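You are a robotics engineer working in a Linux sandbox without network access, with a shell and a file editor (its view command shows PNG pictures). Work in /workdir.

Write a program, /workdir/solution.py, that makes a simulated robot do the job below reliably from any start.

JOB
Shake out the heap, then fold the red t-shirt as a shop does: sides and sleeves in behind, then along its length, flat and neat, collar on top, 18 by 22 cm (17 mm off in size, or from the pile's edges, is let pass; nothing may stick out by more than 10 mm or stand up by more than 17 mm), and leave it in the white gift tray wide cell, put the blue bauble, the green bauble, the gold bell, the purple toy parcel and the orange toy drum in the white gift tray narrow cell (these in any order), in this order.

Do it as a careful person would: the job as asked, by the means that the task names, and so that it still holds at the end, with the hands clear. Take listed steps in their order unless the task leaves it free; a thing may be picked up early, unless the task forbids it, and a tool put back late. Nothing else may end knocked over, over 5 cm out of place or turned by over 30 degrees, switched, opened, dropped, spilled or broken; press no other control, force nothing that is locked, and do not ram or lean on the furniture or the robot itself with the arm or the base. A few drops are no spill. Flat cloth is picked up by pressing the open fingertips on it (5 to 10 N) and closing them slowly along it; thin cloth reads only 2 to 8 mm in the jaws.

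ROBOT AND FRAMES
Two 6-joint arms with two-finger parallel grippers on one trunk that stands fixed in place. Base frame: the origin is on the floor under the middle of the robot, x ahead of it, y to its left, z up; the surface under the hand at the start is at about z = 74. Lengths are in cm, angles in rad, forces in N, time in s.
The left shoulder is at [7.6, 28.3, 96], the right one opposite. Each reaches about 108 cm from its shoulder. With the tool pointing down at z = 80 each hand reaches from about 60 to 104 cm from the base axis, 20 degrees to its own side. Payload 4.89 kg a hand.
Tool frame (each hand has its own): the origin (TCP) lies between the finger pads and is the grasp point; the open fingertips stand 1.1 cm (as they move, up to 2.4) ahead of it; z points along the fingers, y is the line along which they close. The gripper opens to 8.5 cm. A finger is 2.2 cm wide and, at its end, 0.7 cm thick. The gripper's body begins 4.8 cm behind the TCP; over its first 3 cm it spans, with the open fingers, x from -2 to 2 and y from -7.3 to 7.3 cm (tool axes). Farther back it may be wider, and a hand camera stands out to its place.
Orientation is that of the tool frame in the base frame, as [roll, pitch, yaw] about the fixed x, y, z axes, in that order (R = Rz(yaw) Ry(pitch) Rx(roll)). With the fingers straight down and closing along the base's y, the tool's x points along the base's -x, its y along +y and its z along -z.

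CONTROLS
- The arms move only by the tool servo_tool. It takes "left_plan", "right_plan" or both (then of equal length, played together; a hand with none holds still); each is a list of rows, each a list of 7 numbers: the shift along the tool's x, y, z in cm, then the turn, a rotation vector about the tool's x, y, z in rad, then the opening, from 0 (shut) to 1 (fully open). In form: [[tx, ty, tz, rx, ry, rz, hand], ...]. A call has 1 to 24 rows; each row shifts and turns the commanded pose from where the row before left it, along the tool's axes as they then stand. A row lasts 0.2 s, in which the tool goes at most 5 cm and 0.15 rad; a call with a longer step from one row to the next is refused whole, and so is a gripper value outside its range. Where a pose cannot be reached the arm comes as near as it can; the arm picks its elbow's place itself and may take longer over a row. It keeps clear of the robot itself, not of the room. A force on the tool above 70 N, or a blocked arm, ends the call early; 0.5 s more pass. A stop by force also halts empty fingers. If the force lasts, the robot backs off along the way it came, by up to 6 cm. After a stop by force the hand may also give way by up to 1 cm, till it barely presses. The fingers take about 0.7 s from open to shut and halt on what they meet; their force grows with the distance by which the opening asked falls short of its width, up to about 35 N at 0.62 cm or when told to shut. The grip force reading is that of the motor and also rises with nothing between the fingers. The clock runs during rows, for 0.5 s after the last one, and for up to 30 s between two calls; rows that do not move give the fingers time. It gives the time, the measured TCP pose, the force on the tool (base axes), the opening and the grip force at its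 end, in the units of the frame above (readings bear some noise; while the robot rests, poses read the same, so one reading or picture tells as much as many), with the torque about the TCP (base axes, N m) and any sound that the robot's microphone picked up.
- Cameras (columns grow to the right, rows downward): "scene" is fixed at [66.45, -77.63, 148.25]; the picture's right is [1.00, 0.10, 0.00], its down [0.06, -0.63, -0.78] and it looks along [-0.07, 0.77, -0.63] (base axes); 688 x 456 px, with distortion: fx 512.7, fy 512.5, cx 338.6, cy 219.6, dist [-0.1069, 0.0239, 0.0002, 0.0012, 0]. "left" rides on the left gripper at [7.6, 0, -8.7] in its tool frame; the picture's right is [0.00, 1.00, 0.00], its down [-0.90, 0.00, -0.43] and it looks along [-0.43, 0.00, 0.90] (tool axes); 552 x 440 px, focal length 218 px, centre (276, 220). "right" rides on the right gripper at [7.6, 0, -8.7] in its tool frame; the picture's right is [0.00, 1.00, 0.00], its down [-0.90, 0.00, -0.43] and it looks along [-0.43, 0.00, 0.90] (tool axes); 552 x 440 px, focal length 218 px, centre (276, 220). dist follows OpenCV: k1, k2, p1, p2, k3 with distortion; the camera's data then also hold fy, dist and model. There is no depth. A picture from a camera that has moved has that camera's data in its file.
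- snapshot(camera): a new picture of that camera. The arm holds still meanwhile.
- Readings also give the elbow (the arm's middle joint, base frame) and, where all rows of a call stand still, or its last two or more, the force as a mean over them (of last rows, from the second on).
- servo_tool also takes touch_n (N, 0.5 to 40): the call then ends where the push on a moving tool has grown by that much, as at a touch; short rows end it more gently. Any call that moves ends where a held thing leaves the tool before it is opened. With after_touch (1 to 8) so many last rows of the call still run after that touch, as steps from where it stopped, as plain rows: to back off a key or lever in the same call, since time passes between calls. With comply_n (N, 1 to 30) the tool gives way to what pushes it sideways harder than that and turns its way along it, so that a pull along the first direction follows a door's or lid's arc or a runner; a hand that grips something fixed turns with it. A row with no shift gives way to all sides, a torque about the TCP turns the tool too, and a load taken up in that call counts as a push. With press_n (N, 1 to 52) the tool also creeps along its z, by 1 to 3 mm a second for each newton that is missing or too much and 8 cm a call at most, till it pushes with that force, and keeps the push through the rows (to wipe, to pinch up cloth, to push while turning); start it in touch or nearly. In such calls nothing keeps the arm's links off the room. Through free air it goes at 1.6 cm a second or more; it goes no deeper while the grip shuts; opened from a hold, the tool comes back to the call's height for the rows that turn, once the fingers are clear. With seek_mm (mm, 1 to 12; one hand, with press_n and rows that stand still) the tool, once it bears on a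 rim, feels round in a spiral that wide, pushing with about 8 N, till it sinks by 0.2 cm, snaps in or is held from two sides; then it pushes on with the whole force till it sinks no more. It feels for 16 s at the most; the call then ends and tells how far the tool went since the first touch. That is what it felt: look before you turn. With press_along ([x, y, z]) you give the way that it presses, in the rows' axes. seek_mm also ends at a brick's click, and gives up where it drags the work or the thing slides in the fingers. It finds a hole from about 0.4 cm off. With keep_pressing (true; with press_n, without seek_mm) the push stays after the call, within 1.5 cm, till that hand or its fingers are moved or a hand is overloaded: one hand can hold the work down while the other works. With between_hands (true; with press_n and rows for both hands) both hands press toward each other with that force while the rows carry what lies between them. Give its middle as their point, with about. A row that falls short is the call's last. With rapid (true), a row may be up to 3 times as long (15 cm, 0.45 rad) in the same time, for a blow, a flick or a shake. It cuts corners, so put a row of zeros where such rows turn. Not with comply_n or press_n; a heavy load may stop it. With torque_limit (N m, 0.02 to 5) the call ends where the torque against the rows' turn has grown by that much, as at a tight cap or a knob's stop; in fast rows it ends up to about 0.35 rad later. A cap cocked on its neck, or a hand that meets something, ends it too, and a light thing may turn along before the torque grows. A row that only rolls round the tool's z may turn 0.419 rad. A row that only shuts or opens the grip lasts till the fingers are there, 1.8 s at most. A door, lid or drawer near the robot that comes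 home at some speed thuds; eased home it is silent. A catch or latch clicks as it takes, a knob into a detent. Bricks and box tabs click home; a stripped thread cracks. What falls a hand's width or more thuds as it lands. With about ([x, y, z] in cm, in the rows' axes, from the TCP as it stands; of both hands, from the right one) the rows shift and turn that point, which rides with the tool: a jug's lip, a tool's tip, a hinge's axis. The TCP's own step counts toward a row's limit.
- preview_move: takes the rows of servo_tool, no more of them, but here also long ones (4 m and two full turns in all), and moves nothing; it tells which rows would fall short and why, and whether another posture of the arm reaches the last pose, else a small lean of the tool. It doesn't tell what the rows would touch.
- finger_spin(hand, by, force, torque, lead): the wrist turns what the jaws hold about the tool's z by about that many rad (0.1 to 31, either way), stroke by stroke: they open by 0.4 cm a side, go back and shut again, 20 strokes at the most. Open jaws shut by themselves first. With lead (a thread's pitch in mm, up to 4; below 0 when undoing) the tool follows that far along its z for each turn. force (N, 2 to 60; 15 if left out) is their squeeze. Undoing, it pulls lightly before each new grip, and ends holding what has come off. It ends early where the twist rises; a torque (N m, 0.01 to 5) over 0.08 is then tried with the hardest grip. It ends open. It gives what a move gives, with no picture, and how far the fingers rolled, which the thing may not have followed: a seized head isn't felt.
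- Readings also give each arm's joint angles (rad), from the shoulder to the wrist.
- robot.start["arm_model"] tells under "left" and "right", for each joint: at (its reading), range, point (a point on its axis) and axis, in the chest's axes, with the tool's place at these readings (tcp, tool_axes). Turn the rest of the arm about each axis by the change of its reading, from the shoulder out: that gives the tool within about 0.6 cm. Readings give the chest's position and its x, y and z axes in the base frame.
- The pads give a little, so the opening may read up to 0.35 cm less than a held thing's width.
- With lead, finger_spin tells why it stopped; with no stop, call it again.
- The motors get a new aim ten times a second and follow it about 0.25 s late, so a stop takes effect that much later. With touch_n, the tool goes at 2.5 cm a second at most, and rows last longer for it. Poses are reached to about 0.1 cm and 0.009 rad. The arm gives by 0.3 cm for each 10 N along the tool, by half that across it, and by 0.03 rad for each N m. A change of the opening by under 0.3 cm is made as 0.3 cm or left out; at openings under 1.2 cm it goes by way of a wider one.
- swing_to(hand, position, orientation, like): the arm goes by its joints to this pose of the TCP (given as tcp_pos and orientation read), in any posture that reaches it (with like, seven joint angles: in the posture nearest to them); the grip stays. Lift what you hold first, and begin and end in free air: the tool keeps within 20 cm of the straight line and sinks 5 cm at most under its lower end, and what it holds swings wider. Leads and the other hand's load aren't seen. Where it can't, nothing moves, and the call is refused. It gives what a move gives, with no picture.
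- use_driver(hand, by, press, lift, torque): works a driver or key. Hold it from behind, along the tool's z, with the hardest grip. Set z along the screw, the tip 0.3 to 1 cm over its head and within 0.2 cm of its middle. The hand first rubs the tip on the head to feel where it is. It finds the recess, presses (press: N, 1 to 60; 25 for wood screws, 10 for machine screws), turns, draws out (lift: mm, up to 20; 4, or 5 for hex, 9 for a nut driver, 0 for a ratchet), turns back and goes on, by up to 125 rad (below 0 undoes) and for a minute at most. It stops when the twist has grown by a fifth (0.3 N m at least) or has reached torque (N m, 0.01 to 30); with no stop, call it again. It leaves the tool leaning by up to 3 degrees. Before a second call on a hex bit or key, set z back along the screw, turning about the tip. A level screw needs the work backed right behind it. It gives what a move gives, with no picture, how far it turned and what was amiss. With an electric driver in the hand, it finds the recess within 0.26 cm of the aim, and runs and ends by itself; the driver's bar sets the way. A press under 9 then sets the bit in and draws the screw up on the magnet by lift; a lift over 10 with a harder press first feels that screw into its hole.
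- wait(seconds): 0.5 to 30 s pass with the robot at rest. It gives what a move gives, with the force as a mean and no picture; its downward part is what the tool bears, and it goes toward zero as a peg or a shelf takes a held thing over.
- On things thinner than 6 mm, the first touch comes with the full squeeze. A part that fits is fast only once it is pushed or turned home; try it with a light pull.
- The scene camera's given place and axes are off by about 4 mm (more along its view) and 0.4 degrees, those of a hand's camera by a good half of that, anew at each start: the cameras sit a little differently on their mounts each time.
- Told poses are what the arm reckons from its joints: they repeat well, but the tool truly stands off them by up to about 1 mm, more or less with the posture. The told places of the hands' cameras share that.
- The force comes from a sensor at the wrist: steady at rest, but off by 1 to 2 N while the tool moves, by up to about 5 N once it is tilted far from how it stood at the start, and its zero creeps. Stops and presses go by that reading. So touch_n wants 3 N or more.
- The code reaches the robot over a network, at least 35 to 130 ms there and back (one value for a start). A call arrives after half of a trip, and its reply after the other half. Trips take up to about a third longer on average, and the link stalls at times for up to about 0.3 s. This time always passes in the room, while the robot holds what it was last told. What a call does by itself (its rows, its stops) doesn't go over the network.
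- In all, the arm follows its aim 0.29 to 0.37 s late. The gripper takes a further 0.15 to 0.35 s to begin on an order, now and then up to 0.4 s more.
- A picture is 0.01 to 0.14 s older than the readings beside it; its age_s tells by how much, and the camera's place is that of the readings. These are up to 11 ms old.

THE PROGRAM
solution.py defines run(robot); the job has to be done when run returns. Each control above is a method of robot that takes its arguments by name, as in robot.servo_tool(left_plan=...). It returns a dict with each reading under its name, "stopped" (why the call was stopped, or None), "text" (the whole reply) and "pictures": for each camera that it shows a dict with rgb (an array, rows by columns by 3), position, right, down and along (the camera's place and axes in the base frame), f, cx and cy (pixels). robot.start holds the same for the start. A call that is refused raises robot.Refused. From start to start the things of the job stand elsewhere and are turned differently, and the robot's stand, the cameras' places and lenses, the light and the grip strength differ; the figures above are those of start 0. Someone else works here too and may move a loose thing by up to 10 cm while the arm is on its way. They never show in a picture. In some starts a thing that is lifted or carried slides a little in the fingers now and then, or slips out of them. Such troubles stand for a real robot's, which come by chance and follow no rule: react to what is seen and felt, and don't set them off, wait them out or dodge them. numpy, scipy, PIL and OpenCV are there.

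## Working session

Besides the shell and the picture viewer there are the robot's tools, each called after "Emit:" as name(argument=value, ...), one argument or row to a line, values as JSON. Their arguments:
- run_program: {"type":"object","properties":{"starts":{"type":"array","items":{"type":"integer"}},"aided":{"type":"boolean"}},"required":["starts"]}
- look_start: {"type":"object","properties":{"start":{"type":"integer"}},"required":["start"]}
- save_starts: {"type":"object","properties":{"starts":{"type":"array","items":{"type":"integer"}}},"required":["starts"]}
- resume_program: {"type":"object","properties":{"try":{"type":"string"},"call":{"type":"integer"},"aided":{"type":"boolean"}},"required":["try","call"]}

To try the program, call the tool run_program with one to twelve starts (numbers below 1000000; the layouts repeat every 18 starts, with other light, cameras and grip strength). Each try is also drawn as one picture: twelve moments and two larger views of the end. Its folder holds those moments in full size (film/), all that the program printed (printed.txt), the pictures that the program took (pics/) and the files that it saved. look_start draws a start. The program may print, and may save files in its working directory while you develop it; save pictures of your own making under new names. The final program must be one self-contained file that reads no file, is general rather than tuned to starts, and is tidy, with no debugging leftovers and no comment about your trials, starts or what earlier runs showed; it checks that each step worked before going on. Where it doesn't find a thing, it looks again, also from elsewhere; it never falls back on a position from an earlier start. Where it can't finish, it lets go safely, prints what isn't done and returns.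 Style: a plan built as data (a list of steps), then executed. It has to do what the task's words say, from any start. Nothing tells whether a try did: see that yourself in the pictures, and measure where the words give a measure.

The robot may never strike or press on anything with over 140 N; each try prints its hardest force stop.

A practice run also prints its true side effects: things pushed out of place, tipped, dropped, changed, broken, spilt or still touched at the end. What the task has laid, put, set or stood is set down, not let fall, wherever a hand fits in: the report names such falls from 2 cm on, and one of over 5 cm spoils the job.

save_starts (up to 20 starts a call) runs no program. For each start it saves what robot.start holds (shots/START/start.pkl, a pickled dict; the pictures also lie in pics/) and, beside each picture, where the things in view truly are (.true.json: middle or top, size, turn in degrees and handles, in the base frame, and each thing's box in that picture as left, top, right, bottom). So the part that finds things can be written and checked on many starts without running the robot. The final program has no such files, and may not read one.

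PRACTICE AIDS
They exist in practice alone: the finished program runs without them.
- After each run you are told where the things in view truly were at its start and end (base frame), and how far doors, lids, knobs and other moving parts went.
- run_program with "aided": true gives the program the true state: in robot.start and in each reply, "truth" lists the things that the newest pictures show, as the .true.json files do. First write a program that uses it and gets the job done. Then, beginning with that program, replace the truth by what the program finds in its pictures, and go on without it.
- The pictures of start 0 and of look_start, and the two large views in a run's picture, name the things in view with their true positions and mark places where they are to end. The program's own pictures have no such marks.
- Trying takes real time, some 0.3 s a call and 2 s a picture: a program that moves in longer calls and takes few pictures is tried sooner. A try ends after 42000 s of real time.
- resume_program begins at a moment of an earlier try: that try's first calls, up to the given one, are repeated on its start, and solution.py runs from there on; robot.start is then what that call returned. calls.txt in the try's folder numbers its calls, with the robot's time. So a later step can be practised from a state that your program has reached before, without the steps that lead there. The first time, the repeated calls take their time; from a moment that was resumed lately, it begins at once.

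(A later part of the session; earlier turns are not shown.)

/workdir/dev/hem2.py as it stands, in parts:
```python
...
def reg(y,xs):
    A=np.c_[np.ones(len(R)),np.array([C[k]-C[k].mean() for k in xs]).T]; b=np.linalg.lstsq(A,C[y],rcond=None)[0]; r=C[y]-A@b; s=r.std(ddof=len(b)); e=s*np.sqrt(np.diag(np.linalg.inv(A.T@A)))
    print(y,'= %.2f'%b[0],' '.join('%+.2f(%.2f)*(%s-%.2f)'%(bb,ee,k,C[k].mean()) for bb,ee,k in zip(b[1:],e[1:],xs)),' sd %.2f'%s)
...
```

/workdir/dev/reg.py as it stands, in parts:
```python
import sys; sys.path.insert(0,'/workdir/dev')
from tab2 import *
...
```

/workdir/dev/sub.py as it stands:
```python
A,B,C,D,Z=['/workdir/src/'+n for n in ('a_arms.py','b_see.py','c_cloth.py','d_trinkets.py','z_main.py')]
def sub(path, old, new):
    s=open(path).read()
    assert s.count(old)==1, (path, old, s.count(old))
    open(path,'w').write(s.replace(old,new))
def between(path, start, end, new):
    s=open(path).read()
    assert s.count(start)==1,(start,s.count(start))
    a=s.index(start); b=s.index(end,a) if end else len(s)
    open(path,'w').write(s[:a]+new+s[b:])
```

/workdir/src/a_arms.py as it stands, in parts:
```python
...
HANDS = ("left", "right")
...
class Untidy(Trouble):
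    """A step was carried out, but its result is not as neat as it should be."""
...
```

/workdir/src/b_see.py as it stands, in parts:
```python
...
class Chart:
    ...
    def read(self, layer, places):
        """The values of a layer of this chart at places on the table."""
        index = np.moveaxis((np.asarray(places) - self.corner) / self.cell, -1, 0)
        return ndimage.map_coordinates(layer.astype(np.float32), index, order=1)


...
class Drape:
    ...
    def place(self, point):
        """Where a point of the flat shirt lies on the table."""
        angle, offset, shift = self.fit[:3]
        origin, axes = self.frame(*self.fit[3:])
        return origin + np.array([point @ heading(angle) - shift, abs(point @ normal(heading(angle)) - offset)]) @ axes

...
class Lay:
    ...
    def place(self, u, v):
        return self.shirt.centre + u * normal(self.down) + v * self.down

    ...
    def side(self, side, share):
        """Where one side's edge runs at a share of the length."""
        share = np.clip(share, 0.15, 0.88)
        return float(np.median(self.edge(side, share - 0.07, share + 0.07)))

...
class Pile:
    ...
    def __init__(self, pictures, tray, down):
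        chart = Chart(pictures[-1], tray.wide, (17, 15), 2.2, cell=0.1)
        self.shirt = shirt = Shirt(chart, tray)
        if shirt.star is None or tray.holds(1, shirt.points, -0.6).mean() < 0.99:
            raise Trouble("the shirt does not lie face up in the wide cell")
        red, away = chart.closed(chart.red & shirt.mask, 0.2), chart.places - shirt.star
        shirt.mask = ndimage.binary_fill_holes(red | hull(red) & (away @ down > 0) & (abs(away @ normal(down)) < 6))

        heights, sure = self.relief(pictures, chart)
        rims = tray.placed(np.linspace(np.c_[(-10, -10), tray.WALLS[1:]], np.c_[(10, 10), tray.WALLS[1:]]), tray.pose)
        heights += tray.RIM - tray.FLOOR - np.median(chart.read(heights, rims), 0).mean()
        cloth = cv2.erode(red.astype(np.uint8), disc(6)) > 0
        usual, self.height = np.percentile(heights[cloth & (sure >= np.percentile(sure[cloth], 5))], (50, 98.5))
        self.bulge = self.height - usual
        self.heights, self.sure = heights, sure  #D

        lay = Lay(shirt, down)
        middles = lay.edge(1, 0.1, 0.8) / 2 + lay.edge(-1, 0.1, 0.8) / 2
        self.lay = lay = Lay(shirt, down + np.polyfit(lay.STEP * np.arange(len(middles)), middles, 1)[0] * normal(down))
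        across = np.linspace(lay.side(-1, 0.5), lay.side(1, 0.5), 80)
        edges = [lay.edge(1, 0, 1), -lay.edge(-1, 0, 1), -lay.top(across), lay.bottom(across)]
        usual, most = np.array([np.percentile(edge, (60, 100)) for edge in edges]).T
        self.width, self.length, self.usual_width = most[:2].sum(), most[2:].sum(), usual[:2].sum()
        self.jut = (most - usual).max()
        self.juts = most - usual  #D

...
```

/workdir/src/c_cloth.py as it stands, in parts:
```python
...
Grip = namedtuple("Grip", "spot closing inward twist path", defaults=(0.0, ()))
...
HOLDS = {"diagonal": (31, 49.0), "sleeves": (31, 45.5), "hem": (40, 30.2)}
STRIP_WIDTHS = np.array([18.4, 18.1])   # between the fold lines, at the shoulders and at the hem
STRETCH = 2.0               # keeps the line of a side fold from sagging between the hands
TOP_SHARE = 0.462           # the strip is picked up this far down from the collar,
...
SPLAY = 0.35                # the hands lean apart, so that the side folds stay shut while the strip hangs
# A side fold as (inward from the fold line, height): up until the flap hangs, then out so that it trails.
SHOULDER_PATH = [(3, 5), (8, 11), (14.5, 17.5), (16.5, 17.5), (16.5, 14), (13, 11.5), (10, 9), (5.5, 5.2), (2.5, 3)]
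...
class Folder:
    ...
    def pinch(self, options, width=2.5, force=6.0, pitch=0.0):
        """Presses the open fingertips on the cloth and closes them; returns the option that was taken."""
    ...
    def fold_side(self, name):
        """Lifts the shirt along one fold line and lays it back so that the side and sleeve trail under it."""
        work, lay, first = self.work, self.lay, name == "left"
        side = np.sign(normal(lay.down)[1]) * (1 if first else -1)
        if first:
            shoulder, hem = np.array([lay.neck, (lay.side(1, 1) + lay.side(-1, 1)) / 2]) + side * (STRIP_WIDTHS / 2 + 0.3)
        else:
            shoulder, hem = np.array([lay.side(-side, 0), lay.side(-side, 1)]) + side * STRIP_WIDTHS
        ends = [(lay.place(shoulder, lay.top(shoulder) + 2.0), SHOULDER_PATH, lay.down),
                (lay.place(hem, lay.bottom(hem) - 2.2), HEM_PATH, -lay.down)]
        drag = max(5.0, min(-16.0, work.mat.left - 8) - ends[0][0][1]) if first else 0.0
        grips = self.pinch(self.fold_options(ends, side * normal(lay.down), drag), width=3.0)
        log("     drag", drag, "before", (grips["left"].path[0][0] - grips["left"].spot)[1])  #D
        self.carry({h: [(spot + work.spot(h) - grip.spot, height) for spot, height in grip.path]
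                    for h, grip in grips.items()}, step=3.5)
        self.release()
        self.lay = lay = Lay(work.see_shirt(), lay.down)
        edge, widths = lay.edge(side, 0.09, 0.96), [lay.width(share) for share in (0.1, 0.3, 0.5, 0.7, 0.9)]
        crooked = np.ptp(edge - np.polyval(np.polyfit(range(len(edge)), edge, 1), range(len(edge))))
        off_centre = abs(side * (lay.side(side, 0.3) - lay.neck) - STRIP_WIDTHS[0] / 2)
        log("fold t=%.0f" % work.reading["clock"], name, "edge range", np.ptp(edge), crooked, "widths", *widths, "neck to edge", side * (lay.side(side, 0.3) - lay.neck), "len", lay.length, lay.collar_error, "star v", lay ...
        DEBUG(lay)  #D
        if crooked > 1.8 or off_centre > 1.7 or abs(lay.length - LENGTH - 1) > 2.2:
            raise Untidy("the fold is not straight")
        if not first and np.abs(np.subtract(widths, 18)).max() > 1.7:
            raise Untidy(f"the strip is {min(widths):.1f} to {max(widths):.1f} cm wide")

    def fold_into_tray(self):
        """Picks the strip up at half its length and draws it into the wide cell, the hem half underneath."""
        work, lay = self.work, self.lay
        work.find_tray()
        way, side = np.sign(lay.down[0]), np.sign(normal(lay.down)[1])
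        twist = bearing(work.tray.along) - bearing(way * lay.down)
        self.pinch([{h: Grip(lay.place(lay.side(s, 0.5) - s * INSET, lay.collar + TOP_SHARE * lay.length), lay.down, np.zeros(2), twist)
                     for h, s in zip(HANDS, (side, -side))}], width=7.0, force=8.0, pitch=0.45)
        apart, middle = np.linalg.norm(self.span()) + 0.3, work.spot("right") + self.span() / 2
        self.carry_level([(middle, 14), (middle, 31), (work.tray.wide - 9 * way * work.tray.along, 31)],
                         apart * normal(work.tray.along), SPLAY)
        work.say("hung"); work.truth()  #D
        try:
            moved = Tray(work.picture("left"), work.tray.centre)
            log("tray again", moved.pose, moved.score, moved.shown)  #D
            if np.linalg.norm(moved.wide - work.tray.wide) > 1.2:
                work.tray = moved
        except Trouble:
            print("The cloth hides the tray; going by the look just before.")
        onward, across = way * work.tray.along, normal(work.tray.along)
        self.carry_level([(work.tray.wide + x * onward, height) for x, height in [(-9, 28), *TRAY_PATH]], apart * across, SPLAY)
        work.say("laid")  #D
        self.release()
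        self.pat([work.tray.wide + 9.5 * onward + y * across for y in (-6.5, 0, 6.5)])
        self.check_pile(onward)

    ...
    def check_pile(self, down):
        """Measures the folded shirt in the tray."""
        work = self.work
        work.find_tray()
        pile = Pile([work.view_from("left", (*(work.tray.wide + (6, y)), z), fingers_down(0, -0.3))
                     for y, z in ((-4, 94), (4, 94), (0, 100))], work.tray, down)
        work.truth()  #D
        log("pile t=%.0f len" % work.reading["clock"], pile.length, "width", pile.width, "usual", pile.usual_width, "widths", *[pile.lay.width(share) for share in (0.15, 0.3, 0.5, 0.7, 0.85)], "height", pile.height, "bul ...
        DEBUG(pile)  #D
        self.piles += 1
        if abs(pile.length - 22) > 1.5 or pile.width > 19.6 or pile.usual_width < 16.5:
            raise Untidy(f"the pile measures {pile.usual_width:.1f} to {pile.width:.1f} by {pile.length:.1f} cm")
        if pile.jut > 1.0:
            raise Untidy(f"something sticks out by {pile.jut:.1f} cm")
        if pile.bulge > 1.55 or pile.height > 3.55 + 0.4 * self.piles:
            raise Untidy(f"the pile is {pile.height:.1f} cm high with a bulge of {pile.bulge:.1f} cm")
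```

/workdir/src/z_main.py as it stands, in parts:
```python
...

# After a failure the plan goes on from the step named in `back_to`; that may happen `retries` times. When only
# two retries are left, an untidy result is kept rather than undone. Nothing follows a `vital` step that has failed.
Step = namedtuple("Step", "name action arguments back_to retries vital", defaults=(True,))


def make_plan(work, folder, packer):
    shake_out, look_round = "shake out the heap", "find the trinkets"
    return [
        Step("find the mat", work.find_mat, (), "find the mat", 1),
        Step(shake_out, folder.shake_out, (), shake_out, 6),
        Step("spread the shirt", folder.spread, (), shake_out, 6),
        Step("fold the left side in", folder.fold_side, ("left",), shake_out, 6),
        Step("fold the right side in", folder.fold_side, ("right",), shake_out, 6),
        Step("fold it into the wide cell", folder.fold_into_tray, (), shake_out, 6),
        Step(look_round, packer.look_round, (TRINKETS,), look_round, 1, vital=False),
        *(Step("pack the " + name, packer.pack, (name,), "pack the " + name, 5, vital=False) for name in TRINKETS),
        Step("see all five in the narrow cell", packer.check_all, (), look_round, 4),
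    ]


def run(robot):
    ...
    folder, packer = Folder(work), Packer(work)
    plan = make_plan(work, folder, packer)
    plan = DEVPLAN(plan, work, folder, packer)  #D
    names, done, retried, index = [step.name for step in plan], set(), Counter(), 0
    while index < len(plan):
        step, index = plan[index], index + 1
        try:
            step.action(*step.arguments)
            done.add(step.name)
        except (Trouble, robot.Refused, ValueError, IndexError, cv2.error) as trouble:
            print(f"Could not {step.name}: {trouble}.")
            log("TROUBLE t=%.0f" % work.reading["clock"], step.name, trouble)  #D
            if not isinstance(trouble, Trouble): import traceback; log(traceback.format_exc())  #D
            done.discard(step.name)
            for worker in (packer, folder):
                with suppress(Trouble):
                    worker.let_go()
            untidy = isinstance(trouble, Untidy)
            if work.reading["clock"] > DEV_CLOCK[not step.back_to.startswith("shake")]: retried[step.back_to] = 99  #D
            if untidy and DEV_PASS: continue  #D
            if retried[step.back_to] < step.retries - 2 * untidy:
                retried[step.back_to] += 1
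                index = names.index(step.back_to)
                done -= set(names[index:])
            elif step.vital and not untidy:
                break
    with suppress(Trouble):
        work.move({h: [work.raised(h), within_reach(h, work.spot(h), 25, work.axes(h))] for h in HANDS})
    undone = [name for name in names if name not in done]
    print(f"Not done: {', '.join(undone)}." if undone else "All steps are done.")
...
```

```bash
cd /workdir && ls runs/041_start0; cat runs/041_start0/*.txt | grep -v "^ *[0-9]* " | tail -40 | cut -c1-600; cat dev/tab2.py; nproc; free -g
```

```text
calls.txt
dbg_01.png
dbg_02.png
dbg_03.png
dbg_04.png
dbg_05.png
film.png
log.txt
printed.txt
rel_pile_03.png
rel_strip_02.png
solution.py
X 0 {'LAY_TILT': 0.5}
mat 31.6 76.0 -55.6 1.8 True
end [44.4, -8.2] [-0.46, 0.89]
drape t=60 apart 47.74 trail -1 match 0.95 [6.26, 12.09, -2.21, -0.08, -1.18] flat False print 0.0 ['hem', 'sleeves']
round hem 
drape t=90 apart 29.94 trail 1.0 match 0.94 [3.15, -43.23, -0.63, -0.02, -2.18] flat True print 66.04 ['hem', 'sleeves']
lay len 42.76 collar err 0.12 widths 31.7 31.5 down [-1.0, 0.0] neck off 0.03 star v 11.3
fold t=114 left edge range 1.4 1.05 widths 28.2 30.9 23.9 23.5 23.7 neck to edge 9.19 len 43.07 0.16 star v 10.85
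fold t=140 right edge range 0.6 0.58 widths 17.9 17.5 17.1 17.1 16.9 neck to edge 8.1 len 42.93 0.19 star v 10.3
relief strip top 2.65 median 1.0 pct [0.7, 1.9, 2.35] at [12.25, -2.55] true [2.7] sure 492.36
tray [55.8, 20.3, -0.0] 0.8100000023841858 0.8799999952316284
tray again [55.9, 20.65, 0.0] 0.5699999928474426 1.0
tray [55.82, 20.27, -0.0] 0.7799999713897705 0.8799999952316284
pile t=195 len 22.0 width 19.2 widths 17.3 17.7 18.8 19.0 19.1 star u -1.01 axis [1.0, 0.0]
relief pile top 4.15 median 3.1 pct [2.65, 3.85, 4.15] at [0.45, -2.05] true [4.0] sure 254.97
look t=209 (4, -10) tray [55.92, 20.48, 0.0] 0.7900000214576721 {'blue': [36.9, 11.5], 'gold': [37.3, 17.0], 'green': [37.2, 5.4]}
look t=212 (-6, 5) tray [55.92, 20.48, 0.0] 0.7900000214576721 {'blue': [36.9, 11.5], 'gold': [37.3, 17.0], 'green': [37.2, 5.4], 'orange': [36.0, 29.4], 'purple': [35.8, 23.6]}
pick purple toy parcel [36.42, 23.63] 0.4 yaw 9 closing 1.73 pitch 0 slot [66.02, 8.56]
look t=239 (4, -10) tray [56.02, 20.53, -0.0] 0.7799999713897705 {'blue': [36.9, 11.5], 'gold': [37.3, 17.0], 'green': [37.2, 5.4], 'purple': [66.3, 8.7]}
look t=244 (4, -10) tray [55.92, 20.53, -0.0] 0.699999988079071 {'blue': [36.9, 11.5], 'gold': [37.3, 17.1], 'green': [37.2, 5.5], 'purple': [66.4, 8.8]}
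look t=246 (-6, 5) tray [55.92, 20.53, -0.0] 0.699999988079071 {'blue': [36.9, 11.5], 'gold': [37.3, 17.1], 'green': [37.2, 5.5], 'orange': [35.9, 29.4], 'purple': [66.4, 8.8]}
pick orange toy drum [35.92, 29.34] 0.4 yaw -11 closing 1.57 pitch 0 slot [45.82, 8.61]
look t=269 (4, -10) tray [56.02, 20.53, 0.0] 0.7900000214576721 {'blue': [36.9, 11.5], 'gold': [37.3, 17.0], 'green': [37.2, 5.4], 'orange': [46.0, 8.7], 'purple': [66.4, 8.8]}
pick gold bell [36.7, 16.97] 0.4 yaw 0 closing 1.57 pitch 0 slot [55.92, 8.61]
look t=293 (4, -10) tray [55.92, 20.48, 0.0] 0.7900000214576721 {'blue': [36.9, 11.5], 'gold': [56.3, 8.7], 'green': [37.2, 5.4], 'orange': [46.0, 8.7], 'purple': [66.4, 8.8]}
pick blue bauble [37.03, 11.56] 0.4 yaw -34 closing 1.57 pitch 0 slot [61.02, 8.56]
look t=318 (4, -10) tray [56.02, 20.48, 0.0] 0.7900000214576721 {'blue': [61.2, 8.4], 'gold': [56.2, 8.8], 'green': [37.1, 5.4], 'orange': [46.0, 8.7], 'purple': [66.6, 8.8]}
pick green bauble [37.38, 5.55] 0.4 yaw -42 closing 1.57 pitch 0 slot [51.12, 8.56]
look t=342 (4, -10) tray [55.92, 20.48, -0.0] 0.8100000023841858 {'blue': [61.2, 8.4], 'gold': [56.3, 8.7], 'green': [51.2, 8.4], 'orange': [46.0, 8.7], 'purple': [66.5, 8.8]}
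look t=347 (4, -10) tray [55.82, 20.48, -0.0] 0.7900000214576721 {'blue': [61.2, 8.4], 'gold': [56.3, 8.8], 'green': [51.2, 8.5], 'orange': [46.0, 8.7], 'purple': [66.5, 8.8]}
END t=350 []
The plan has run to its end.
import sys,glob,re,numpy as np
R=[]
for d in sorted(sum([glob.glob('/workdir/runs/'+g) for g in sys.argv[1:]],[]),key=lambda d:(d.split('/')[-1][:3],int(d.split('start')[1]))):
    try: L=open(d+'/log.txt').read().split('\n')
    except: continue
    x={};last=None
    for l in L:
        if l.startswith('X '): x=eval(l[l.index('{'):])
        if 'TRUE' in l: last=l
        if l.startswith('fold') and 'left' in l: n1=float(l.split('neck to edge')[1].split()[0])
        if l.startswith('fold') and 'right' in l:
            strip=np.array(l.split('widths')[1].split('neck')[0].split(),float); n2=float(l.split('neck to edge')[1].split()[0]); st=float(last.split('top')[1].split()[0])-74 if last else 0
        if l.startswith('pile'):
            g=lambda k:float(l.split(' '+k+' ')[1].split()[0])
            w=np.array(l.split('widths')[1].split('height')[0].split(),float); j=eval(l.split('juts')[1].split('star')[0]); ax=eval(l.split('axis')[1])
            R.append(dict(run=d.split('/')[-1].replace('start',''),x=x,strip=strip,n1=n1,n2=n2,st=st,len=g('len'),width=g('width'),usual=g('usual'),w=w,h=g('height'),b=g('bulge'),j=j,ax=ax[0],true=float(last.split('top')[1].split()[0])-74.4 if last else 0))
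if __name__=='__main__':
    for r in R:
        print(r['run'].ljust(7),' '.join(str(v).replace(' ','') for v in r['x'].values()).ljust(36),'|',' '.join('%.1f'%v for v in r['strip'][::2]),'n %.1f %.1f t%.1f'%(r['n1'],r['n2'],r['st']),'| L%.1f W%.1f U%.1f'%(r['len'],r['width'],r['usual']),' '.join('%.1f'%v for v in r['w'][::2]),'h%.1f(%.1f) b%.1f'%(r['h'],r['true'],r['b']),'j',' '.join('%.1f'%v for v in r['j'][:3]),'%+d'%round(r['ax']))
2
               total        used        free      shared  buff/cache   available
Mem:               3           0           3           0           0           3
Swap:              0           0           0
```

```bash
cd /workdir && python3 dev/hem2.py '042_*' '043_*' | cut -c1-900; python3 dev/tab2.py '042_*' '043_*'
```

```text
hmax = 1.55 +0.53(0.20)*(dir--0.38) -0.11(1.26)*(splay-0.21) -2.33(1.41)*(top-20.05) -0.20(0.79)*(L-43.07) +0.00(0.51)*(sv-10.59)  sd 1.22
hmean = 0.85 +0.73(0.26)*(dir--0.38) +0.65(1.69)*(splay-0.21) -3.54(1.89)*(top-20.05) +0.87(1.06)*(L-43.07) -0.45(0.68)*(sv-10.59)  sd 1.64
out = 12.24 +0.42(0.09)*(dir--0.38) -0.67(0.58)*(splay-0.21) -1.70(0.64)*(top-20.05) +0.46(0.36)*(L-43.07) +1.01(0.23)*(sv-10.59)  sd 0.56
out = 12.24 +0.31(0.05)*(hmax-1.55)  sd 0.57
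len = 21.81 +0.03(0.25)*(top-20.05) -0.77(0.48)*(splay-0.21) +0.04(0.08)*(dir--0.38)  sd 0.50
W = 18.78 +0.16(0.15)*(dir--0.38) -6.03(0.98)*(splay-0.21) +0.82(0.16)*(sh-17.30) +0.44(0.22)*(hemw-17.39) -0.32(0.28)*(st-2.90) -0.28(0.19)*(inset-4.48)  sd 0.96
U = 17.72 +0.11(0.10)*(dir--0.38) -4.23(0.65)*(splay-0.21) +0.77(0.11)*(sh-17.30) +0.43(0.15)*(hemw-17.39) -0.43(0.19)*(st-2.90) -0.26(0.13)*(inset-4.48)  sd 0.64
h = 4.10 -0.09(0.05)*(dir--0.38) +1.91(0.35)*(splay-0.21) +0.02(0.06)*(sh-17.30) -0.16(0.08)*(hemw-17.39) +0.71(0.10)*(st-2.90) -0.02(0.07)*(inset-4.48)  sd 0.34
b = 1.29 -0.08(0.05)*(dir--0.38) +0.71(0.34)*(splay-0.21) +0.12(0.06)*(sh-17.30) -0.14(0.08)*(hemw-17.39) +0.43(0.10)*(st-2.90) -0.03(0.07)*(inset-4.48)  sd 0.34
sj = 0.65 +0.07(0.05)*(dir--0.38) -0.83(0.34)*(splay-0.21) +0.05(0.06)*(sh-17.30) -0.00(0.08)*(hemw-17.39) +0.10(0.10)*(st-2.90) -0.01(0.07)*(inset-4.48)  sd 0.34
[[-4.7, 12.3], [-1.3, 10.7], [-1.1, 10.7], [-0.9, 11.3], [-0.6, 11.5], [-0.3, 12.0], [-0.1, 11.5], [0.0, 11.9], [0.3, 11.7], [0.3, 11.5], [0.5, 10.9], [0.5, 11.9], [0.6, 12.1], [0.7, 12.6], [0.7, 11.2], [0.9, 12.2], [0.9, 11.7], [1.1, 12.1], [1.5, 11.8], [1.6, 11.1], [1.7, 11.5], [1.7, 11.7], [1.8, 12.3], [1.9, 11.9], [1.9, 11.9], [1.9, 12.0], [1.9, 12.9], [1.9, 13.3], [2.0, 12.5], [2.1, 11.3], [2.1, 12.5], [2.1, 12.3], [2.1, 11.8], [2.1, 11.7], [2.2, 12.6], [2.2, 13.0], [2.2, 12.7], [2.3, 12.7], [2.3, 12.2], [2.4, 12.2], [2.4, 13.2], [2.4, 12.3], [2.5, 12.7], [2.5, 12.6], [2.6, 12.7], [2.7, 12.8], [2.7, 12.5], [2.7, 12.7], [2.8, 13.4], [3.2, 13.6], [3.2, 13.0], [3.3, 13.0], [3.5, 13.2], [3.6, 13.7], [4.0, 13.6]]
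042_0   [17.2,17.2] 2.0 0.4 1.5 0.35 4.3     | 15.9 16.7 18.1 n 9.0 7.7 t3.2 | L22.2 W16.6 U16.0 15.8 16.1 16.2 h4.2(4.4) b1.1 j 0.2 0.4 1.5 -1
042_0   [16.6,16.4] 4.5 -0.4 0.0 0.0 3.2     | 16.5 16.7 16.7 n 8.3 8.6 t3.3 | L21.9 W19.1 U17.9 18.7 17.6 15.6 h4.3(4.4) b1.5 j 0.6 0.6 0.3 +1
042_0   [17.2,17.2] 2.0 -0.4 0.0 0.35 5.3    | 16.8 17.1 17.3 n 8.5 8.0 t2.6 | L21.6 W17.1 U16.0 16.0 15.5 16.1 h4.1(4.3) b1.2 j 0.9 0.2 0.7 +1
042_3   [16.6,17.2] 4.5 -0.4 1.5 0.35 5.3    | 16.6 16.8 18.2 n 7.7 9.0 t2.3 | L21.7 W16.6 U16.4 15.9 16.4 16.1 h3.8(3.9) b0.9 j 0.1 0.1 0.6 -1
042_3   [17.2,16.4] 2.0 0.4 0.0 0.0 4.3      | 17.2 17.2 17.2 n 8.0 9.6 t2.9 | L21.9 W18.5 U18.1 18.1 18.4 17.1 h4.0(4.2) b1.2 j 0.2 0.2 0.4 -1
042_3   [16.6,17.2] 4.5 -0.4 1.5 0.35 3.2    | 15.3 15.8 17.6 n 8.2 8.7 t3.2 | L21.9 W15.7 U15.1 15.3 15.0 15.0 h4.8(4.9) b1.5 j 0.3 0.3 1.0 -1
042_4   [17.2,16.4] 4.5 0.4 0.0 0.35 4.3     | 17.2 16.3 16.7 n 8.4 9.4 t3.5 | L21.3 W18.7 U17.3 18.6 16.9 16.8 h4.5(4.7) b1.9 j 0.6 0.8 0.6 -1
042_6   [16.6,17.2] 2.0 0.4 1.5 0.0 3.2      | 17.2 16.5 17.3 n 8.9 7.4 t3.0 | L21.7 W20.6 U19.0 20.4 18.8 16.5 h4.1(4.0) b1.2 j 0.9 0.7 0.9 -1
042_6   [17.2,16.4] 4.5 -0.4 0.0 0.35 5.3    | 16.1 15.7 16.6 n 8.7 7.7 t2.7 | L21.7 W16.1 U15.7 16.1 15.6 15.3 h4.0(4.0) b1.1 j 0.3 0.1 0.7 -1
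042_6   [17.2,16.4] 4.5 0.4 1.5 0.0 4.3      | 16.4 16.3 16.8 n 8.6 7.8 t3.7 | L21.6 W18.1 U17.6 17.1 17.8 15.8 h4.0(4.0) b0.8 j 0.2 0.3 1.7 +1
042_7   [16.6,16.4] 4.5 -0.4 1.5 0.35 4.3    | 17.1 16.7 16.9 n 8.6 7.5 t3.1 | L21.7 W18.0 U17.6 17.2 17.8 17.3 h5.1(5.1) b2.2 j 0.2 0.2 1.1 -1
042_7   [17.2,17.2] 2.0 0.4 0.0 0.0 5.3      | 16.9 16.2 17.0 n 8.8 7.9 t2.8 | L21.8 W19.4 U18.2 19.1 18.0 16.3 h3.6(3.7) b0.8 j 0.8 0.4 0.7 +1
042_7   [16.6,16.4] 2.0 -0.4 0.0 0.0 3.2     | 16.4 16.3 16.3 n 8.6 7.8 t2.7 | L21.8 W19.9 U18.5 19.7 18.3 15.9 h3.6(3.7) b0.9 j 0.6 0.8 1.1 +1
042_10  [16.6,16.4] 2.0 0.4 0.0 0.35 4.3     | 17.0 16.1 16.2 n 8.4 8.3 t2.4 | L21.1 W16.3 U15.8 15.2 15.7 15.7 h5.0(5.2) b1.9 j 0.2 0.3 0.5 -1
042_10  [17.2,17.2] 4.5 -0.4 1.5 0.0 5.3     | 17.1 17.1 18.7 n 8.3 8.5 t3.2 | L21.5 W18.6 U17.9 18.5 17.9 16.0 h3.6(3.7) b1.1 j 0.3 0.4 0.9 -1
042_10  [17.2,17.2] 4.5 -0.4 0.0 0.0 3.2     | 17.4 17.0 17.1 n 8.4 9.0 t2.6 | L22.4 W20.0 U18.5 18.6 18.9 16.5 h3.2(3.2) b0.9 j 0.9 0.6 0.8 +1
042_12  [17.2,16.4] 2.0 -0.4 1.5 0.0 5.3     | 16.9 16.0 16.1 n 8.1 8.0 t4.6 | L22.8 W17.2 U15.6 14.8 15.8 15.5 h5.6(5.7) b2.4 j 0.9 0.7 0.9 -1
042_12  [16.6,17.2] 4.5 0.4 0.0 0.35 4.3     | 16.2 16.3 16.9 n 8.3 8.4 t2.5 | L22.3 W16.9 U16.0 14.4 16.1 15.6 h4.0(4.3) b1.2 j 0.4 0.5 0.9 +1
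042_12  [17.2,16.4] 4.5 0.4 0.0 0.35 3.2     | 16.4 16.3 15.6 n 8.6 8.0 t3.0 | L21.6 W16.6 U15.9 16.2 15.7 15.6 h4.2(4.2) b1.4 j 0.6 0.1 0.4 +1
042_13  [17.2,17.2] 2.0 -0.4 0.0 0.35 3.2    | 17.6 16.9 17.1 n 8.3 9.0 t2.8 | L22.2 W17.0 U16.6 16.6 16.8 16.1 h4.7(4.6) b1.5 j 0.2 0.2 1.2 -1
042_13  [16.6,16.4] 4.5 0.4 1.5 0.0 5.3      | 16.5 16.3 17.1 n 8.1 8.6 t2.9 | L21.9 W20.4 U18.3 20.2 18.2 16.1 h3.8(3.8) b1.5 j 1.0 1.1 0.9 -1
042_13  [17.2,16.4] 2.0 -0.4 1.5 0.0 4.3     | 18.1 17.4 16.1 n 9.2 7.8 t3.7 | L22.0 W18.5 U17.7 15.2 18.1 16.6 h4.4(4.5) b1.8 j 0.6 0.2 0.3 +1
042_14  [17.2,17.2] 4.5 -0.4 0.0 0.0 4.3     | 18.1 16.9 16.5 n 8.2 9.1 t2.6 | L21.6 W19.5 U17.9 19.2 17.7 15.8 h3.5(3.5) b1.1 j 1.0 0.6 0.8 -1
042_14  [16.6,16.4] 2.0 0.4 1.5 0.35 3.2     | 16.1 15.6 16.1 n 8.5 7.8 t2.6 | L20.7 W16.7 U16.2 16.3 16.2 15.2 h4.5(4.5) b1.2 j 0.3 0.2 0.8 -1
042_14  [17.2,17.2] 2.0 0.4 1.5 0.35 5.3     | 18.2 17.9 18.1 n 8.9 8.4 t3.1 | L21.5 W19.0 U18.4 18.0 18.7 17.8 h3.5(3.7) b0.6 j 0.3 0.3 1.4 -1
042_15  [16.6,17.2] 4.5 0.4 0.0 0.0 4.3      | 16.1 15.9 16.7 n 8.0 8.3 t3.3 | L21.9 W20.7 U18.1 19.2 18.3 15.8 h3.8(3.9) b1.1 j 1.5 1.1 0.5 +1
042_16  [17.2,16.4] 4.5 0.4 1.5 0.0 3.2      | 16.7 16.1 16.5 n 8.4 8.5 t3.1 | L22.1 W20.0 U17.8 19.8 17.3 15.5 h3.8(3.9) b1.1 j 1.0 1.2 0.7 -1
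042_16  [16.6,17.2] 2.0 -0.4 0.0 0.35 4.3    | 16.1 16.0 16.8 n 8.4 8.2 t3.0 | L20.2 W16.5 U15.6 15.3 15.7 15.7 h4.8(4.9) b0.9 j 0.4 0.5 0.8 -1
042_16  [16.6,17.2] 4.5 0.4 0.0 0.0 5.3      | 16.3 16.7 17.4 n 8.7 8.1 t3.0 | L22.1 W19.9 U18.1 18.7 18.0 15.7 h3.8(4.0) b1.4 j 1.0 0.8 0.8 +1
042_17  [16.6,16.4] 2.0 -0.4 0.0 0.0 5.3     | 15.6 15.5 16.1 n 7.6 8.7 t2.7 | L21.7 W18.2 U16.9 18.0 16.7 14.1 h4.1(4.2) b1.4 j 0.6 0.7 1.1 -1
042_17  [17.2,17.2] 4.5 0.4 1.5 0.35 3.2     | 16.3 16.5 17.5 n 8.3 8.6 t2.8 | L21.3 W17.7 U16.9 17.5 17.1 15.9 h4.1(4.0) b1.2 j 0.5 0.3 0.8 -1
042_17  [16.6,17.2] 2.0 0.4 1.5 0.0 4.3      | 16.3 16.3 17.8 n 8.1 8.0 t2.6 | L22.2 W20.8 U18.9 20.4 18.7 16.1 h3.1(3.2) b0.9 j 1.1 0.8 0.6 +1
043_0   0.2 [18.0,17.7] 4.3                  | 17.9 17.7 17.3 n 9.3 7.9 t2.5 | L22.5 W19.5 U18.3 18.5 18.6 17.3 h4.0(3.9) b1.1 j 0.6 0.6 1.3 -1
043_0   0.28 [18.4,18.1] 4.3                 | 18.7 17.3 17.9 n 8.9 9.2 t3.8 | L21.1 W18.2 U17.8 17.4 17.9 17.9 h5.0(5.2) b2.1 j 0.2 0.2 0.6 -1
043_1   0.28 [18.4,18.1] 4.3                 | 18.4 18.2 18.1 n 9.2 9.1 t2.3 | L22.2 W19.8 U18.1 19.5 18.0 17.4 h3.8(3.9) b1.4 j 0.7 1.0 1.3 -1
043_1   0.36 [18.7,18.4] 4.3                 | 19.0 17.2 17.9 n 8.8 9.2 t3.3 | L21.7 W19.3 U18.5 18.9 18.7 17.0 h4.7(4.8) b2.1 j 0.4 0.4 1.3 -1
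043_2   0.36 [18.7,18.4] 4.3                 | 19.1 18.1 18.7 n 9.4 9.1 t2.5 | L21.6 W20.0 U19.1 19.8 18.8 18.4 h4.3(4.3) b1.5 j 0.3 0.6 0.9 -1
043_2   0.2 [18.0,17.7] 5.3                  | 17.9 17.7 17.3 n 8.8 9.0 t2.2 | L22.6 W20.8 U19.5 19.2 20.0 17.7 h3.1(3.8) b0.8 j 0.7 0.6 0.4 +1
043_4   0.2 [18.0,17.7] 5.3                  | 18.3 17.9 18.4 n 8.8 9.1 t2.6 | L21.9 W19.6 U18.7 18.8 18.9 17.2 h3.6(3.8) b0.9 j 0.4 0.5 1.0 -1
043_4   0.28 [18.4,18.1] 5.3                 | 18.9 17.8 17.4 n 9.1 9.4 t3.4 | L21.9 W19.8 U18.6 16.9 19.4 17.6 h4.2(4.3) b1.2 j 0.9 0.3 0.7 +1
043_5   0.28 [18.4,18.1] 5.3                 | 19.4 18.6 18.7 n 9.4 9.2 t2.3 | L22.1 W20.8 U20.0 20.1 20.3 19.2 h4.2(4.9) b1.6 j 0.4 0.4 0.6 -1
043_8   0.36 [18.7,18.4] 5.3                 | 19.6 18.7 18.4 n 9.3 9.5 t3.2 | L20.7 W22.1 U19.6 21.8 19.6 18.3 h4.3(4.5) b1.4 j 1.4 1.1 1.0 -1
043_8   0.2 [18.0,17.7] 4.3                  | 17.8 15.5 18.1 n 9.4 7.9 t3.8 | L22.1 W19.9 U18.0 19.3 18.0 15.7 h4.4(4.5) b1.6 j 0.4 1.5 0.9 -1
043_9   0.2 [18.0,17.7] 4.3                  | 17.9 17.5 17.4 n 9.1 8.5 t3.0 | L21.5 W19.3 U18.2 19.2 18.2 16.9 h4.0(3.9) b1.5 j 0.3 0.8 0.7 -1
043_9   0.28 [18.4,18.1] 4.3                 | 18.5 17.7 17.3 n 9.8 8.2 t2.4 | L22.6 W19.1 U18.0 16.6 18.4 17.6 h3.9(3.8) b1.2 j 0.3 0.8 0.9 -1
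043_11  0.28 [18.4,18.1] 4.3                 | 17.9 17.9 17.9 n 9.7 9.1 t2.6 | L22.1 W20.4 U18.8 19.9 19.0 18.0 h3.8(3.8) b1.1 j 1.3 0.3 0.9 -1
043_11  0.36 [18.7,18.4] 4.3                 | 18.4 17.4 17.9 n 9.2 8.7 t3.0 | L21.3 W19.2 U18.2 18.7 18.4 17.1 h5.0(5.0) b1.8 j 0.8 0.2 0.5 +1
043_13  0.36 [18.7,18.4] 4.3                 | 19.2 19.3 18.2 n 9.4 9.6 t2.8 | L22.0 W20.0 U19.5 19.3 19.7 18.8 h4.1(4.1) b1.5 j 0.2 0.3 1.3 -1
043_13  0.2 [18.0,17.7] 5.3                  | 18.4 17.5 17.1 n 8.1 9.2 t3.4 | L21.1 W17.6 U16.4 16.0 16.1 16.3 h4.4(4.4) b1.2 j 1.0 0.2 0.3 +1
043_14  0.2 [18.0,17.7] 5.3                  | 18.5 17.7 18.0 n 8.6 9.1 t2.3 | L21.4 W18.3 U17.7 17.9 17.8 17.0 h3.7(3.7) b1.2 j 0.4 0.2 1.0 -1
043_14  0.28 [18.4,18.1] 5.3                 | 18.6 18.1 18.7 n 8.8 9.7 t2.4 | L22.4 W19.1 U18.3 16.1 18.5 17.5 h3.6(3.6) b1.1 j 0.5 0.3 1.1 +1
043_15  0.28 [18.4,18.1] 5.3                 | 18.3 18.5 17.9 n 9.2 9.2 t3.0 | L22.3 W19.3 U18.6 19.1 18.4 18.1 h3.9(4.4) b0.9 j 0.4 0.3 1.0 -1
043_15  0.36 [18.7,18.4] 5.3                 | 18.7 18.5 18.9 n 9.3 9.5 t2.9 | L21.8 W18.5 U17.9 16.1 17.9 18.1 h4.5(4.9) b1.6 j 0.2 0.4 0.9 -1
043_17  0.36 [18.7,18.4] 5.3                 | 18.9 18.9 18.6 n 9.8 9.1 t2.2 | L22.3 W18.7 U18.4 18.1 18.3 18.4 h4.2(4.5) b1.4 j 0.2 0.1 1.0 -1
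043_17  0.2 [18.0,17.7] 4.3                  | 17.5 17.5 17.2 n 8.9 8.9 t2.2 | L22.3 W18.6 U18.1 17.4 18.3 17.4 h3.0(3.3) b0.6 j 0.2 0.3 0.4 -1
```

```bash
cd /workdir && cat > /tmp/e.py <<'EOF'
import sys; sys.path.insert(0,'/workdir/dev')
from sub import *
between(C,'STRIP_WIDTHS = np.array','# A side fold as','''PILE_SIZE = (18.0, 22.0)
STRIP_WIDTHS = np.array([17.3, 17.5])   # between the fold lines, at shoulders and hem; the last fold widens the strip
STRETCH = 2.0               # keeps the line of a side fold from sagging between the hands
TOP_HALF = {-1: 20.3, 1: 20.6}          # from the collar to where the strip is picked up, by the way its hem points
INSET = 4.8                 # from the strip's edges to the hands
SPLAY = 0.22                # the hands lean apart, so that the side folds stay shut while the strip hangs
''')
sub(C,'''np.abs(np.subtract(widths, 18)).max() > 1.7''','''np.abs(np.subtract(widths, STRIP_WIDTHS.mean())).max() > 1.7''')
sub(C,'''        self.pinch([{h: Grip(lay.place(lay.side(s, 0.5) - s * INSET, lay.collar + TOP_SHARE * lay.length), lay.down, np.zeros(2), twist)
                     for h, s in zip(HANDS, (side, -side))}], width=7.0, force=8.0, pitch=0.45)
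''','''        spots = [lay.place(lay.side(s, 0.5) - s * INSET, lay.collar + TOP_HALF[way]) for s in (side, -side)]
        self.pinch([{h: Grip(spot, lay.down, np.zeros(2), twist) for h, spot in zip(HANDS, spots)}],
                   width=7.0, force=8.0, pitch=0.45)
''')
EOF
python3 /tmp/e.py; cat >> dev/hem2.py <<'EOF'
C['rel']=C['out']-C['sv']; reg('hmax',['rel']); reg('hmax',['out']); reg('hmax',['out','sv','dir'])
print(np.round(sorted(zip(C['rel'],C['hmax']-1.3,C['jut'])),1).tolist())
EOF
python3 dev/hem2.py '042_*' '043_*' | tail -4; python3 dev/lint.py | head -60
```

```text
hmax = 1.55 +1.52(0.18)*(rel-1.64)  sd 0.99
hmax = 1.55 +1.28(0.22)*(out-12.24)  sd 1.16
hmax = 1.55 +1.59(0.23)*(out-12.24) -1.82(0.43)*(sv-10.59) -0.13(0.18)*(dir--0.38)  sd 1.01
[[0.1, -2.6, 0.8], [0.2, -2.4, 1.2], [0.4, -1.9, 0.8], [0.6, 0.8, 1.0], [0.7, -1.4, 0.9], [0.7, -0.4, 0.8], [0.7, -0.8, 0.9], [0.9, -2.2, 0.7], [0.9, -1.0, 0.7], [0.9, -1.3, 0.6], [1.0, 0.3, 0.9], [1.0, -6.0, 0.9], [1.1, -1.0, 0.5], [1.1, -1.6, 0.5], [1.2, 1.0, 1.4], [1.2, 0.7, 0.4], [1.2, 0.8, 0.8], [1.3, -0.2, 1.0], [1.3, 0.2, 0.7], [1.4, -0.8, 1.3], [1.4, 0.8, 1.5], [1.4, 0.5, 1.0], [1.4, -0.6, 1.0], [1.5, 0.4, 0.7], [1.5, 0.6, 0.9], [1.6, -0.7, 1.1], [1.6, -0.4, 1.1], [1.6, 1.1, 1.3], [1.7, 0.4, 0.6], [1.7, 1.1, 1.3], [1.8, 0.6, 0.7], [1.8, 0.9, 0.6], [1.9, 0.9, 1.7], [1.9, -0.6, 0.6], [1.9, 0.8, 0.9], [2.0, 1.1, 0.4], [2.0, 0.6, 1.0], [2.0, 1.4, 1.3], [2.0, 0.6, 0.3], [2.1, 0.8, 1.0], [2.2, 1.4, 0.6], [2.2, 1.2, 1.0], [2.2, 0.9, 1.0], [2.2, 1.2, 1.0], [2.3, 1.0, 0.9], [2.3, 1.9, 0.4], [2.5, 2.2, 0.9], [2.5, 0.6, 0.6], [2.5, 1.3, 0.3], [2.6, 2.0, 0.8], [2.7, 1.9, 0.4], [2.7, 1.5, 0.3], [2.9, 1.4, 0.5], [3.0, 2.3, 1.1], [3.2, 2.7, 0.8]]
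unused local margin in purchase
UNDEFINED self in top
UNDEFINED u in top
unused local points in relief
unused local ways in choose
unused local onward in choose
unused local axes in choose
unused local stances in pinch
unused local shares in carry
unused local side in carry_level
unused local path in let_go
unused local middle in lay_out
unused local twist in fold_into_tray
unused local reach in closing_line
unused local twist in ufold
unused local mid in ufold
unused globals []
unused attrs ['rnd', 'sure']
unknown attrs []
long lines 21
```

```bash
cd /workdir && cat > /tmp/e.py <<'EOF'
import sys; sys.path.insert(0,'/workdir/dev')
from sub import *
sub(C,'PILE_SIZE = (18.0, 22.0)\n','''PILE_WIDTH, PILE_LENGTH = 18.0, 22.0
SIZE_LIMIT, JUT_LIMIT, BULGE_LIMIT = 1.7, 1.0, 1.7
''')
between(C,'''        self.piles += 1
''',None,'''        self.piles += 1
        hem_jut = pile.lay.star - pile.lay.first - (self.lay.star - self.lay.collar + COLLAR_CREEP)
        jut = max(pile.jut, hem_jut)
        print(f"The pile is {pile.usual_width:.1f} to {pile.width:.1f} cm wide, {pile.length:.1f} cm long and "
              f"{pile.height:.1f} cm high; its edges stick out by {pile.jut:.1f} cm, the hem by {hem_jut:.1f} cm, "
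              f"and it stands up by {pile.bulge:.1f} cm.")
        sizes = np.array([pile.usual_width, pile.width, pile.length])
        if abs(sizes - (PILE_WIDTH, PILE_WIDTH, PILE_LENGTH)).max() > SIZE_LIMIT - 0.05:
            raise Untidy("the pile is off in size")
        if jut > JUT_LIMIT - 0.01:
            raise Untidy("something sticks out of the pile")
        if pile.bulge > BULGE_LIMIT - 0.1 or pile.height > 4.0 + 0.3 * self.piles:     # each folding leaves creases
            raise Untidy("the pile is not flat")
''')
sub(C,'''# A side fold as (inward''','''COLLAR_CREEP = 1.15         # how much farther from the star the collar lies once the strip has hung
# A side fold as (inward''')
sub(B,'''        self.jut = (most - usual).max()
''','''        self.jut = (most - usual - (0, 0, 0.4, 0)).max()        # the collar's tips stand out by their cut
''')
between(Z,'# After a failure','def make_plan','''# After a failure the plan goes on from the step named in `back_to`; that may happen `retries` times.
# Nothing follows a `vital` step that has failed for good.
Step = namedtuple("Step", "name action arguments back_to retries vital", defaults=(True,))
PATIENCE = 1300.0           # after so many seconds an untidy result is kept rather than undone,
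TIME_LIMIT = 2000.0         # and after so many nothing is tried again


''')
s=open(Z).read().replace('shake_out, 6)','shake_out, 12)'); open(Z,'w').write(s)
sub(Z,'''            if retried[step.back_to] < step.retries - 2 * untidy:
''','''            if retried[step.back_to] < step.retries and work.reading["clock"] < (PATIENCE if untidy else TIME_LIMIT):
''')
sub(Z,'''            done.add(step.name)
''','''            done.add(step.name)
            print(f"{work.reading['clock']:4.0f} s  Done: {step.name}.")
''')
sub(Z,'''print(f"Could not {step.name}: {trouble}.")''','''print(f"{work.reading['clock']:4.0f} s  Could not {step.name}: {trouble}.")''')
EOF
python3 /tmp/e.py
cat > dev/final.sh <<'EOF'
cd /workdir/src; cat a_arms.py b_see.py c_cloth.py d_trinkets.py z_main.py | grep -v '#D$' > ../solution.py; python3 -c "import ast;ast.parse(open('/workdir/solution.py').read())"; wc ../solution.py
EOF
bash dev/final.sh; awk 'length>120 {print NR": "length": "$0}' solution.py
```

```text
 1293  8114 68246 ../solution.py
195: 124:                     raise Trouble(f"the {h} hand stopped {miss:.0f} cm short ({self.reading['stopped'] or 'out of reach'})")
280: 143:         return (x > self.near - 1.5 + margin) & (x < self.far + 1 - margin) & (abs(y - self.centre[1]) < (self.left - self.right) / 2 - margin)
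306: 124:                                       options=dict(initial_simplex=np.vstack([start, start + np.diag([0.2, 0.2, 0.01])]))).x
320: 130:         along, across = (np.subtract(places, self.centre) @ way for way in (heading(self.pose[2]), normal(heading(self.pose[2]))))
321: 130:         return (abs(along) < self.HALF - margin) & (across > self.WALLS[cell] + margin) & (across < self.WALLS[cell + 1] - margin)
364: 125:         around = around[np.all([(self.chart.read(self.mask, around + foot) > 0.5) & self.ground.covers(around + foot, margin)
605: 127:             for piece in self.pieces(chart, ndimage.binary_fill_holes(chart.closed(colour, 1.1 if "parcel" in name else 0.6))):
769: 139:             work.move({h: [work.raised(h), (tcp_over(spot, 13 if len(grips) == 1 else 8, axes), axes, width), (tcp_over(spot, 5.2, axes),)]
798: 124:         work.move(self.along({h: [(row[:2], row[2]) for row in p] for h, p in points.items()}, self.grasp, splay), step=4.9)
865: 131:         self.carry({"right": [(work.spot("right"), lift), ((lane, mat.centre[1] + 8), max(lift, 45)), ((lane, mat.left - 8), 58)]})
956: 123:                 pulls = np.interp(range(len(path)), (0, 2, len(path) - 4, len(path) - 1), (0, STRETCH / 2, STRETCH / 2, 0))
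967: 122:             shoulder, hem = np.array([lay.neck, (lay.side(1, 1) + lay.side(-1, 1)) / 2]) + side * (STRIP_WIDTHS / 2 + 0.3)
1005: 128:         self.carry_level([(work.tray.wide + x * onward, height) for x, height in [(-9, 28), *TRAY_PATH]], apart * across, SPLAY)
1016: 123:             work.move({"left": [(tcp_over(work.spot("left"), 7, work.axes("left")),), (tcp_over(spot, 7, axes), axes, 2.0),
1161: 134:         work.move({"right": [(self.over(spot, ground + 7, axes), axes, trinket.width + 1.7), (self.over(spot, ground + 4.6, axes),)]})
1180: 130:         return [spot + (lane - ahead) * tray.along, tray.narrow + lane * tray.along, slot] if ahead < -tray.HALF else [spot, slot]
1210: 122:             pitch = self.pitch_for([(spot, 8, yaws[0]), (spot, 0, yaws[0]), *((place, 5, yaws[1]) for place in route[1:]),
```

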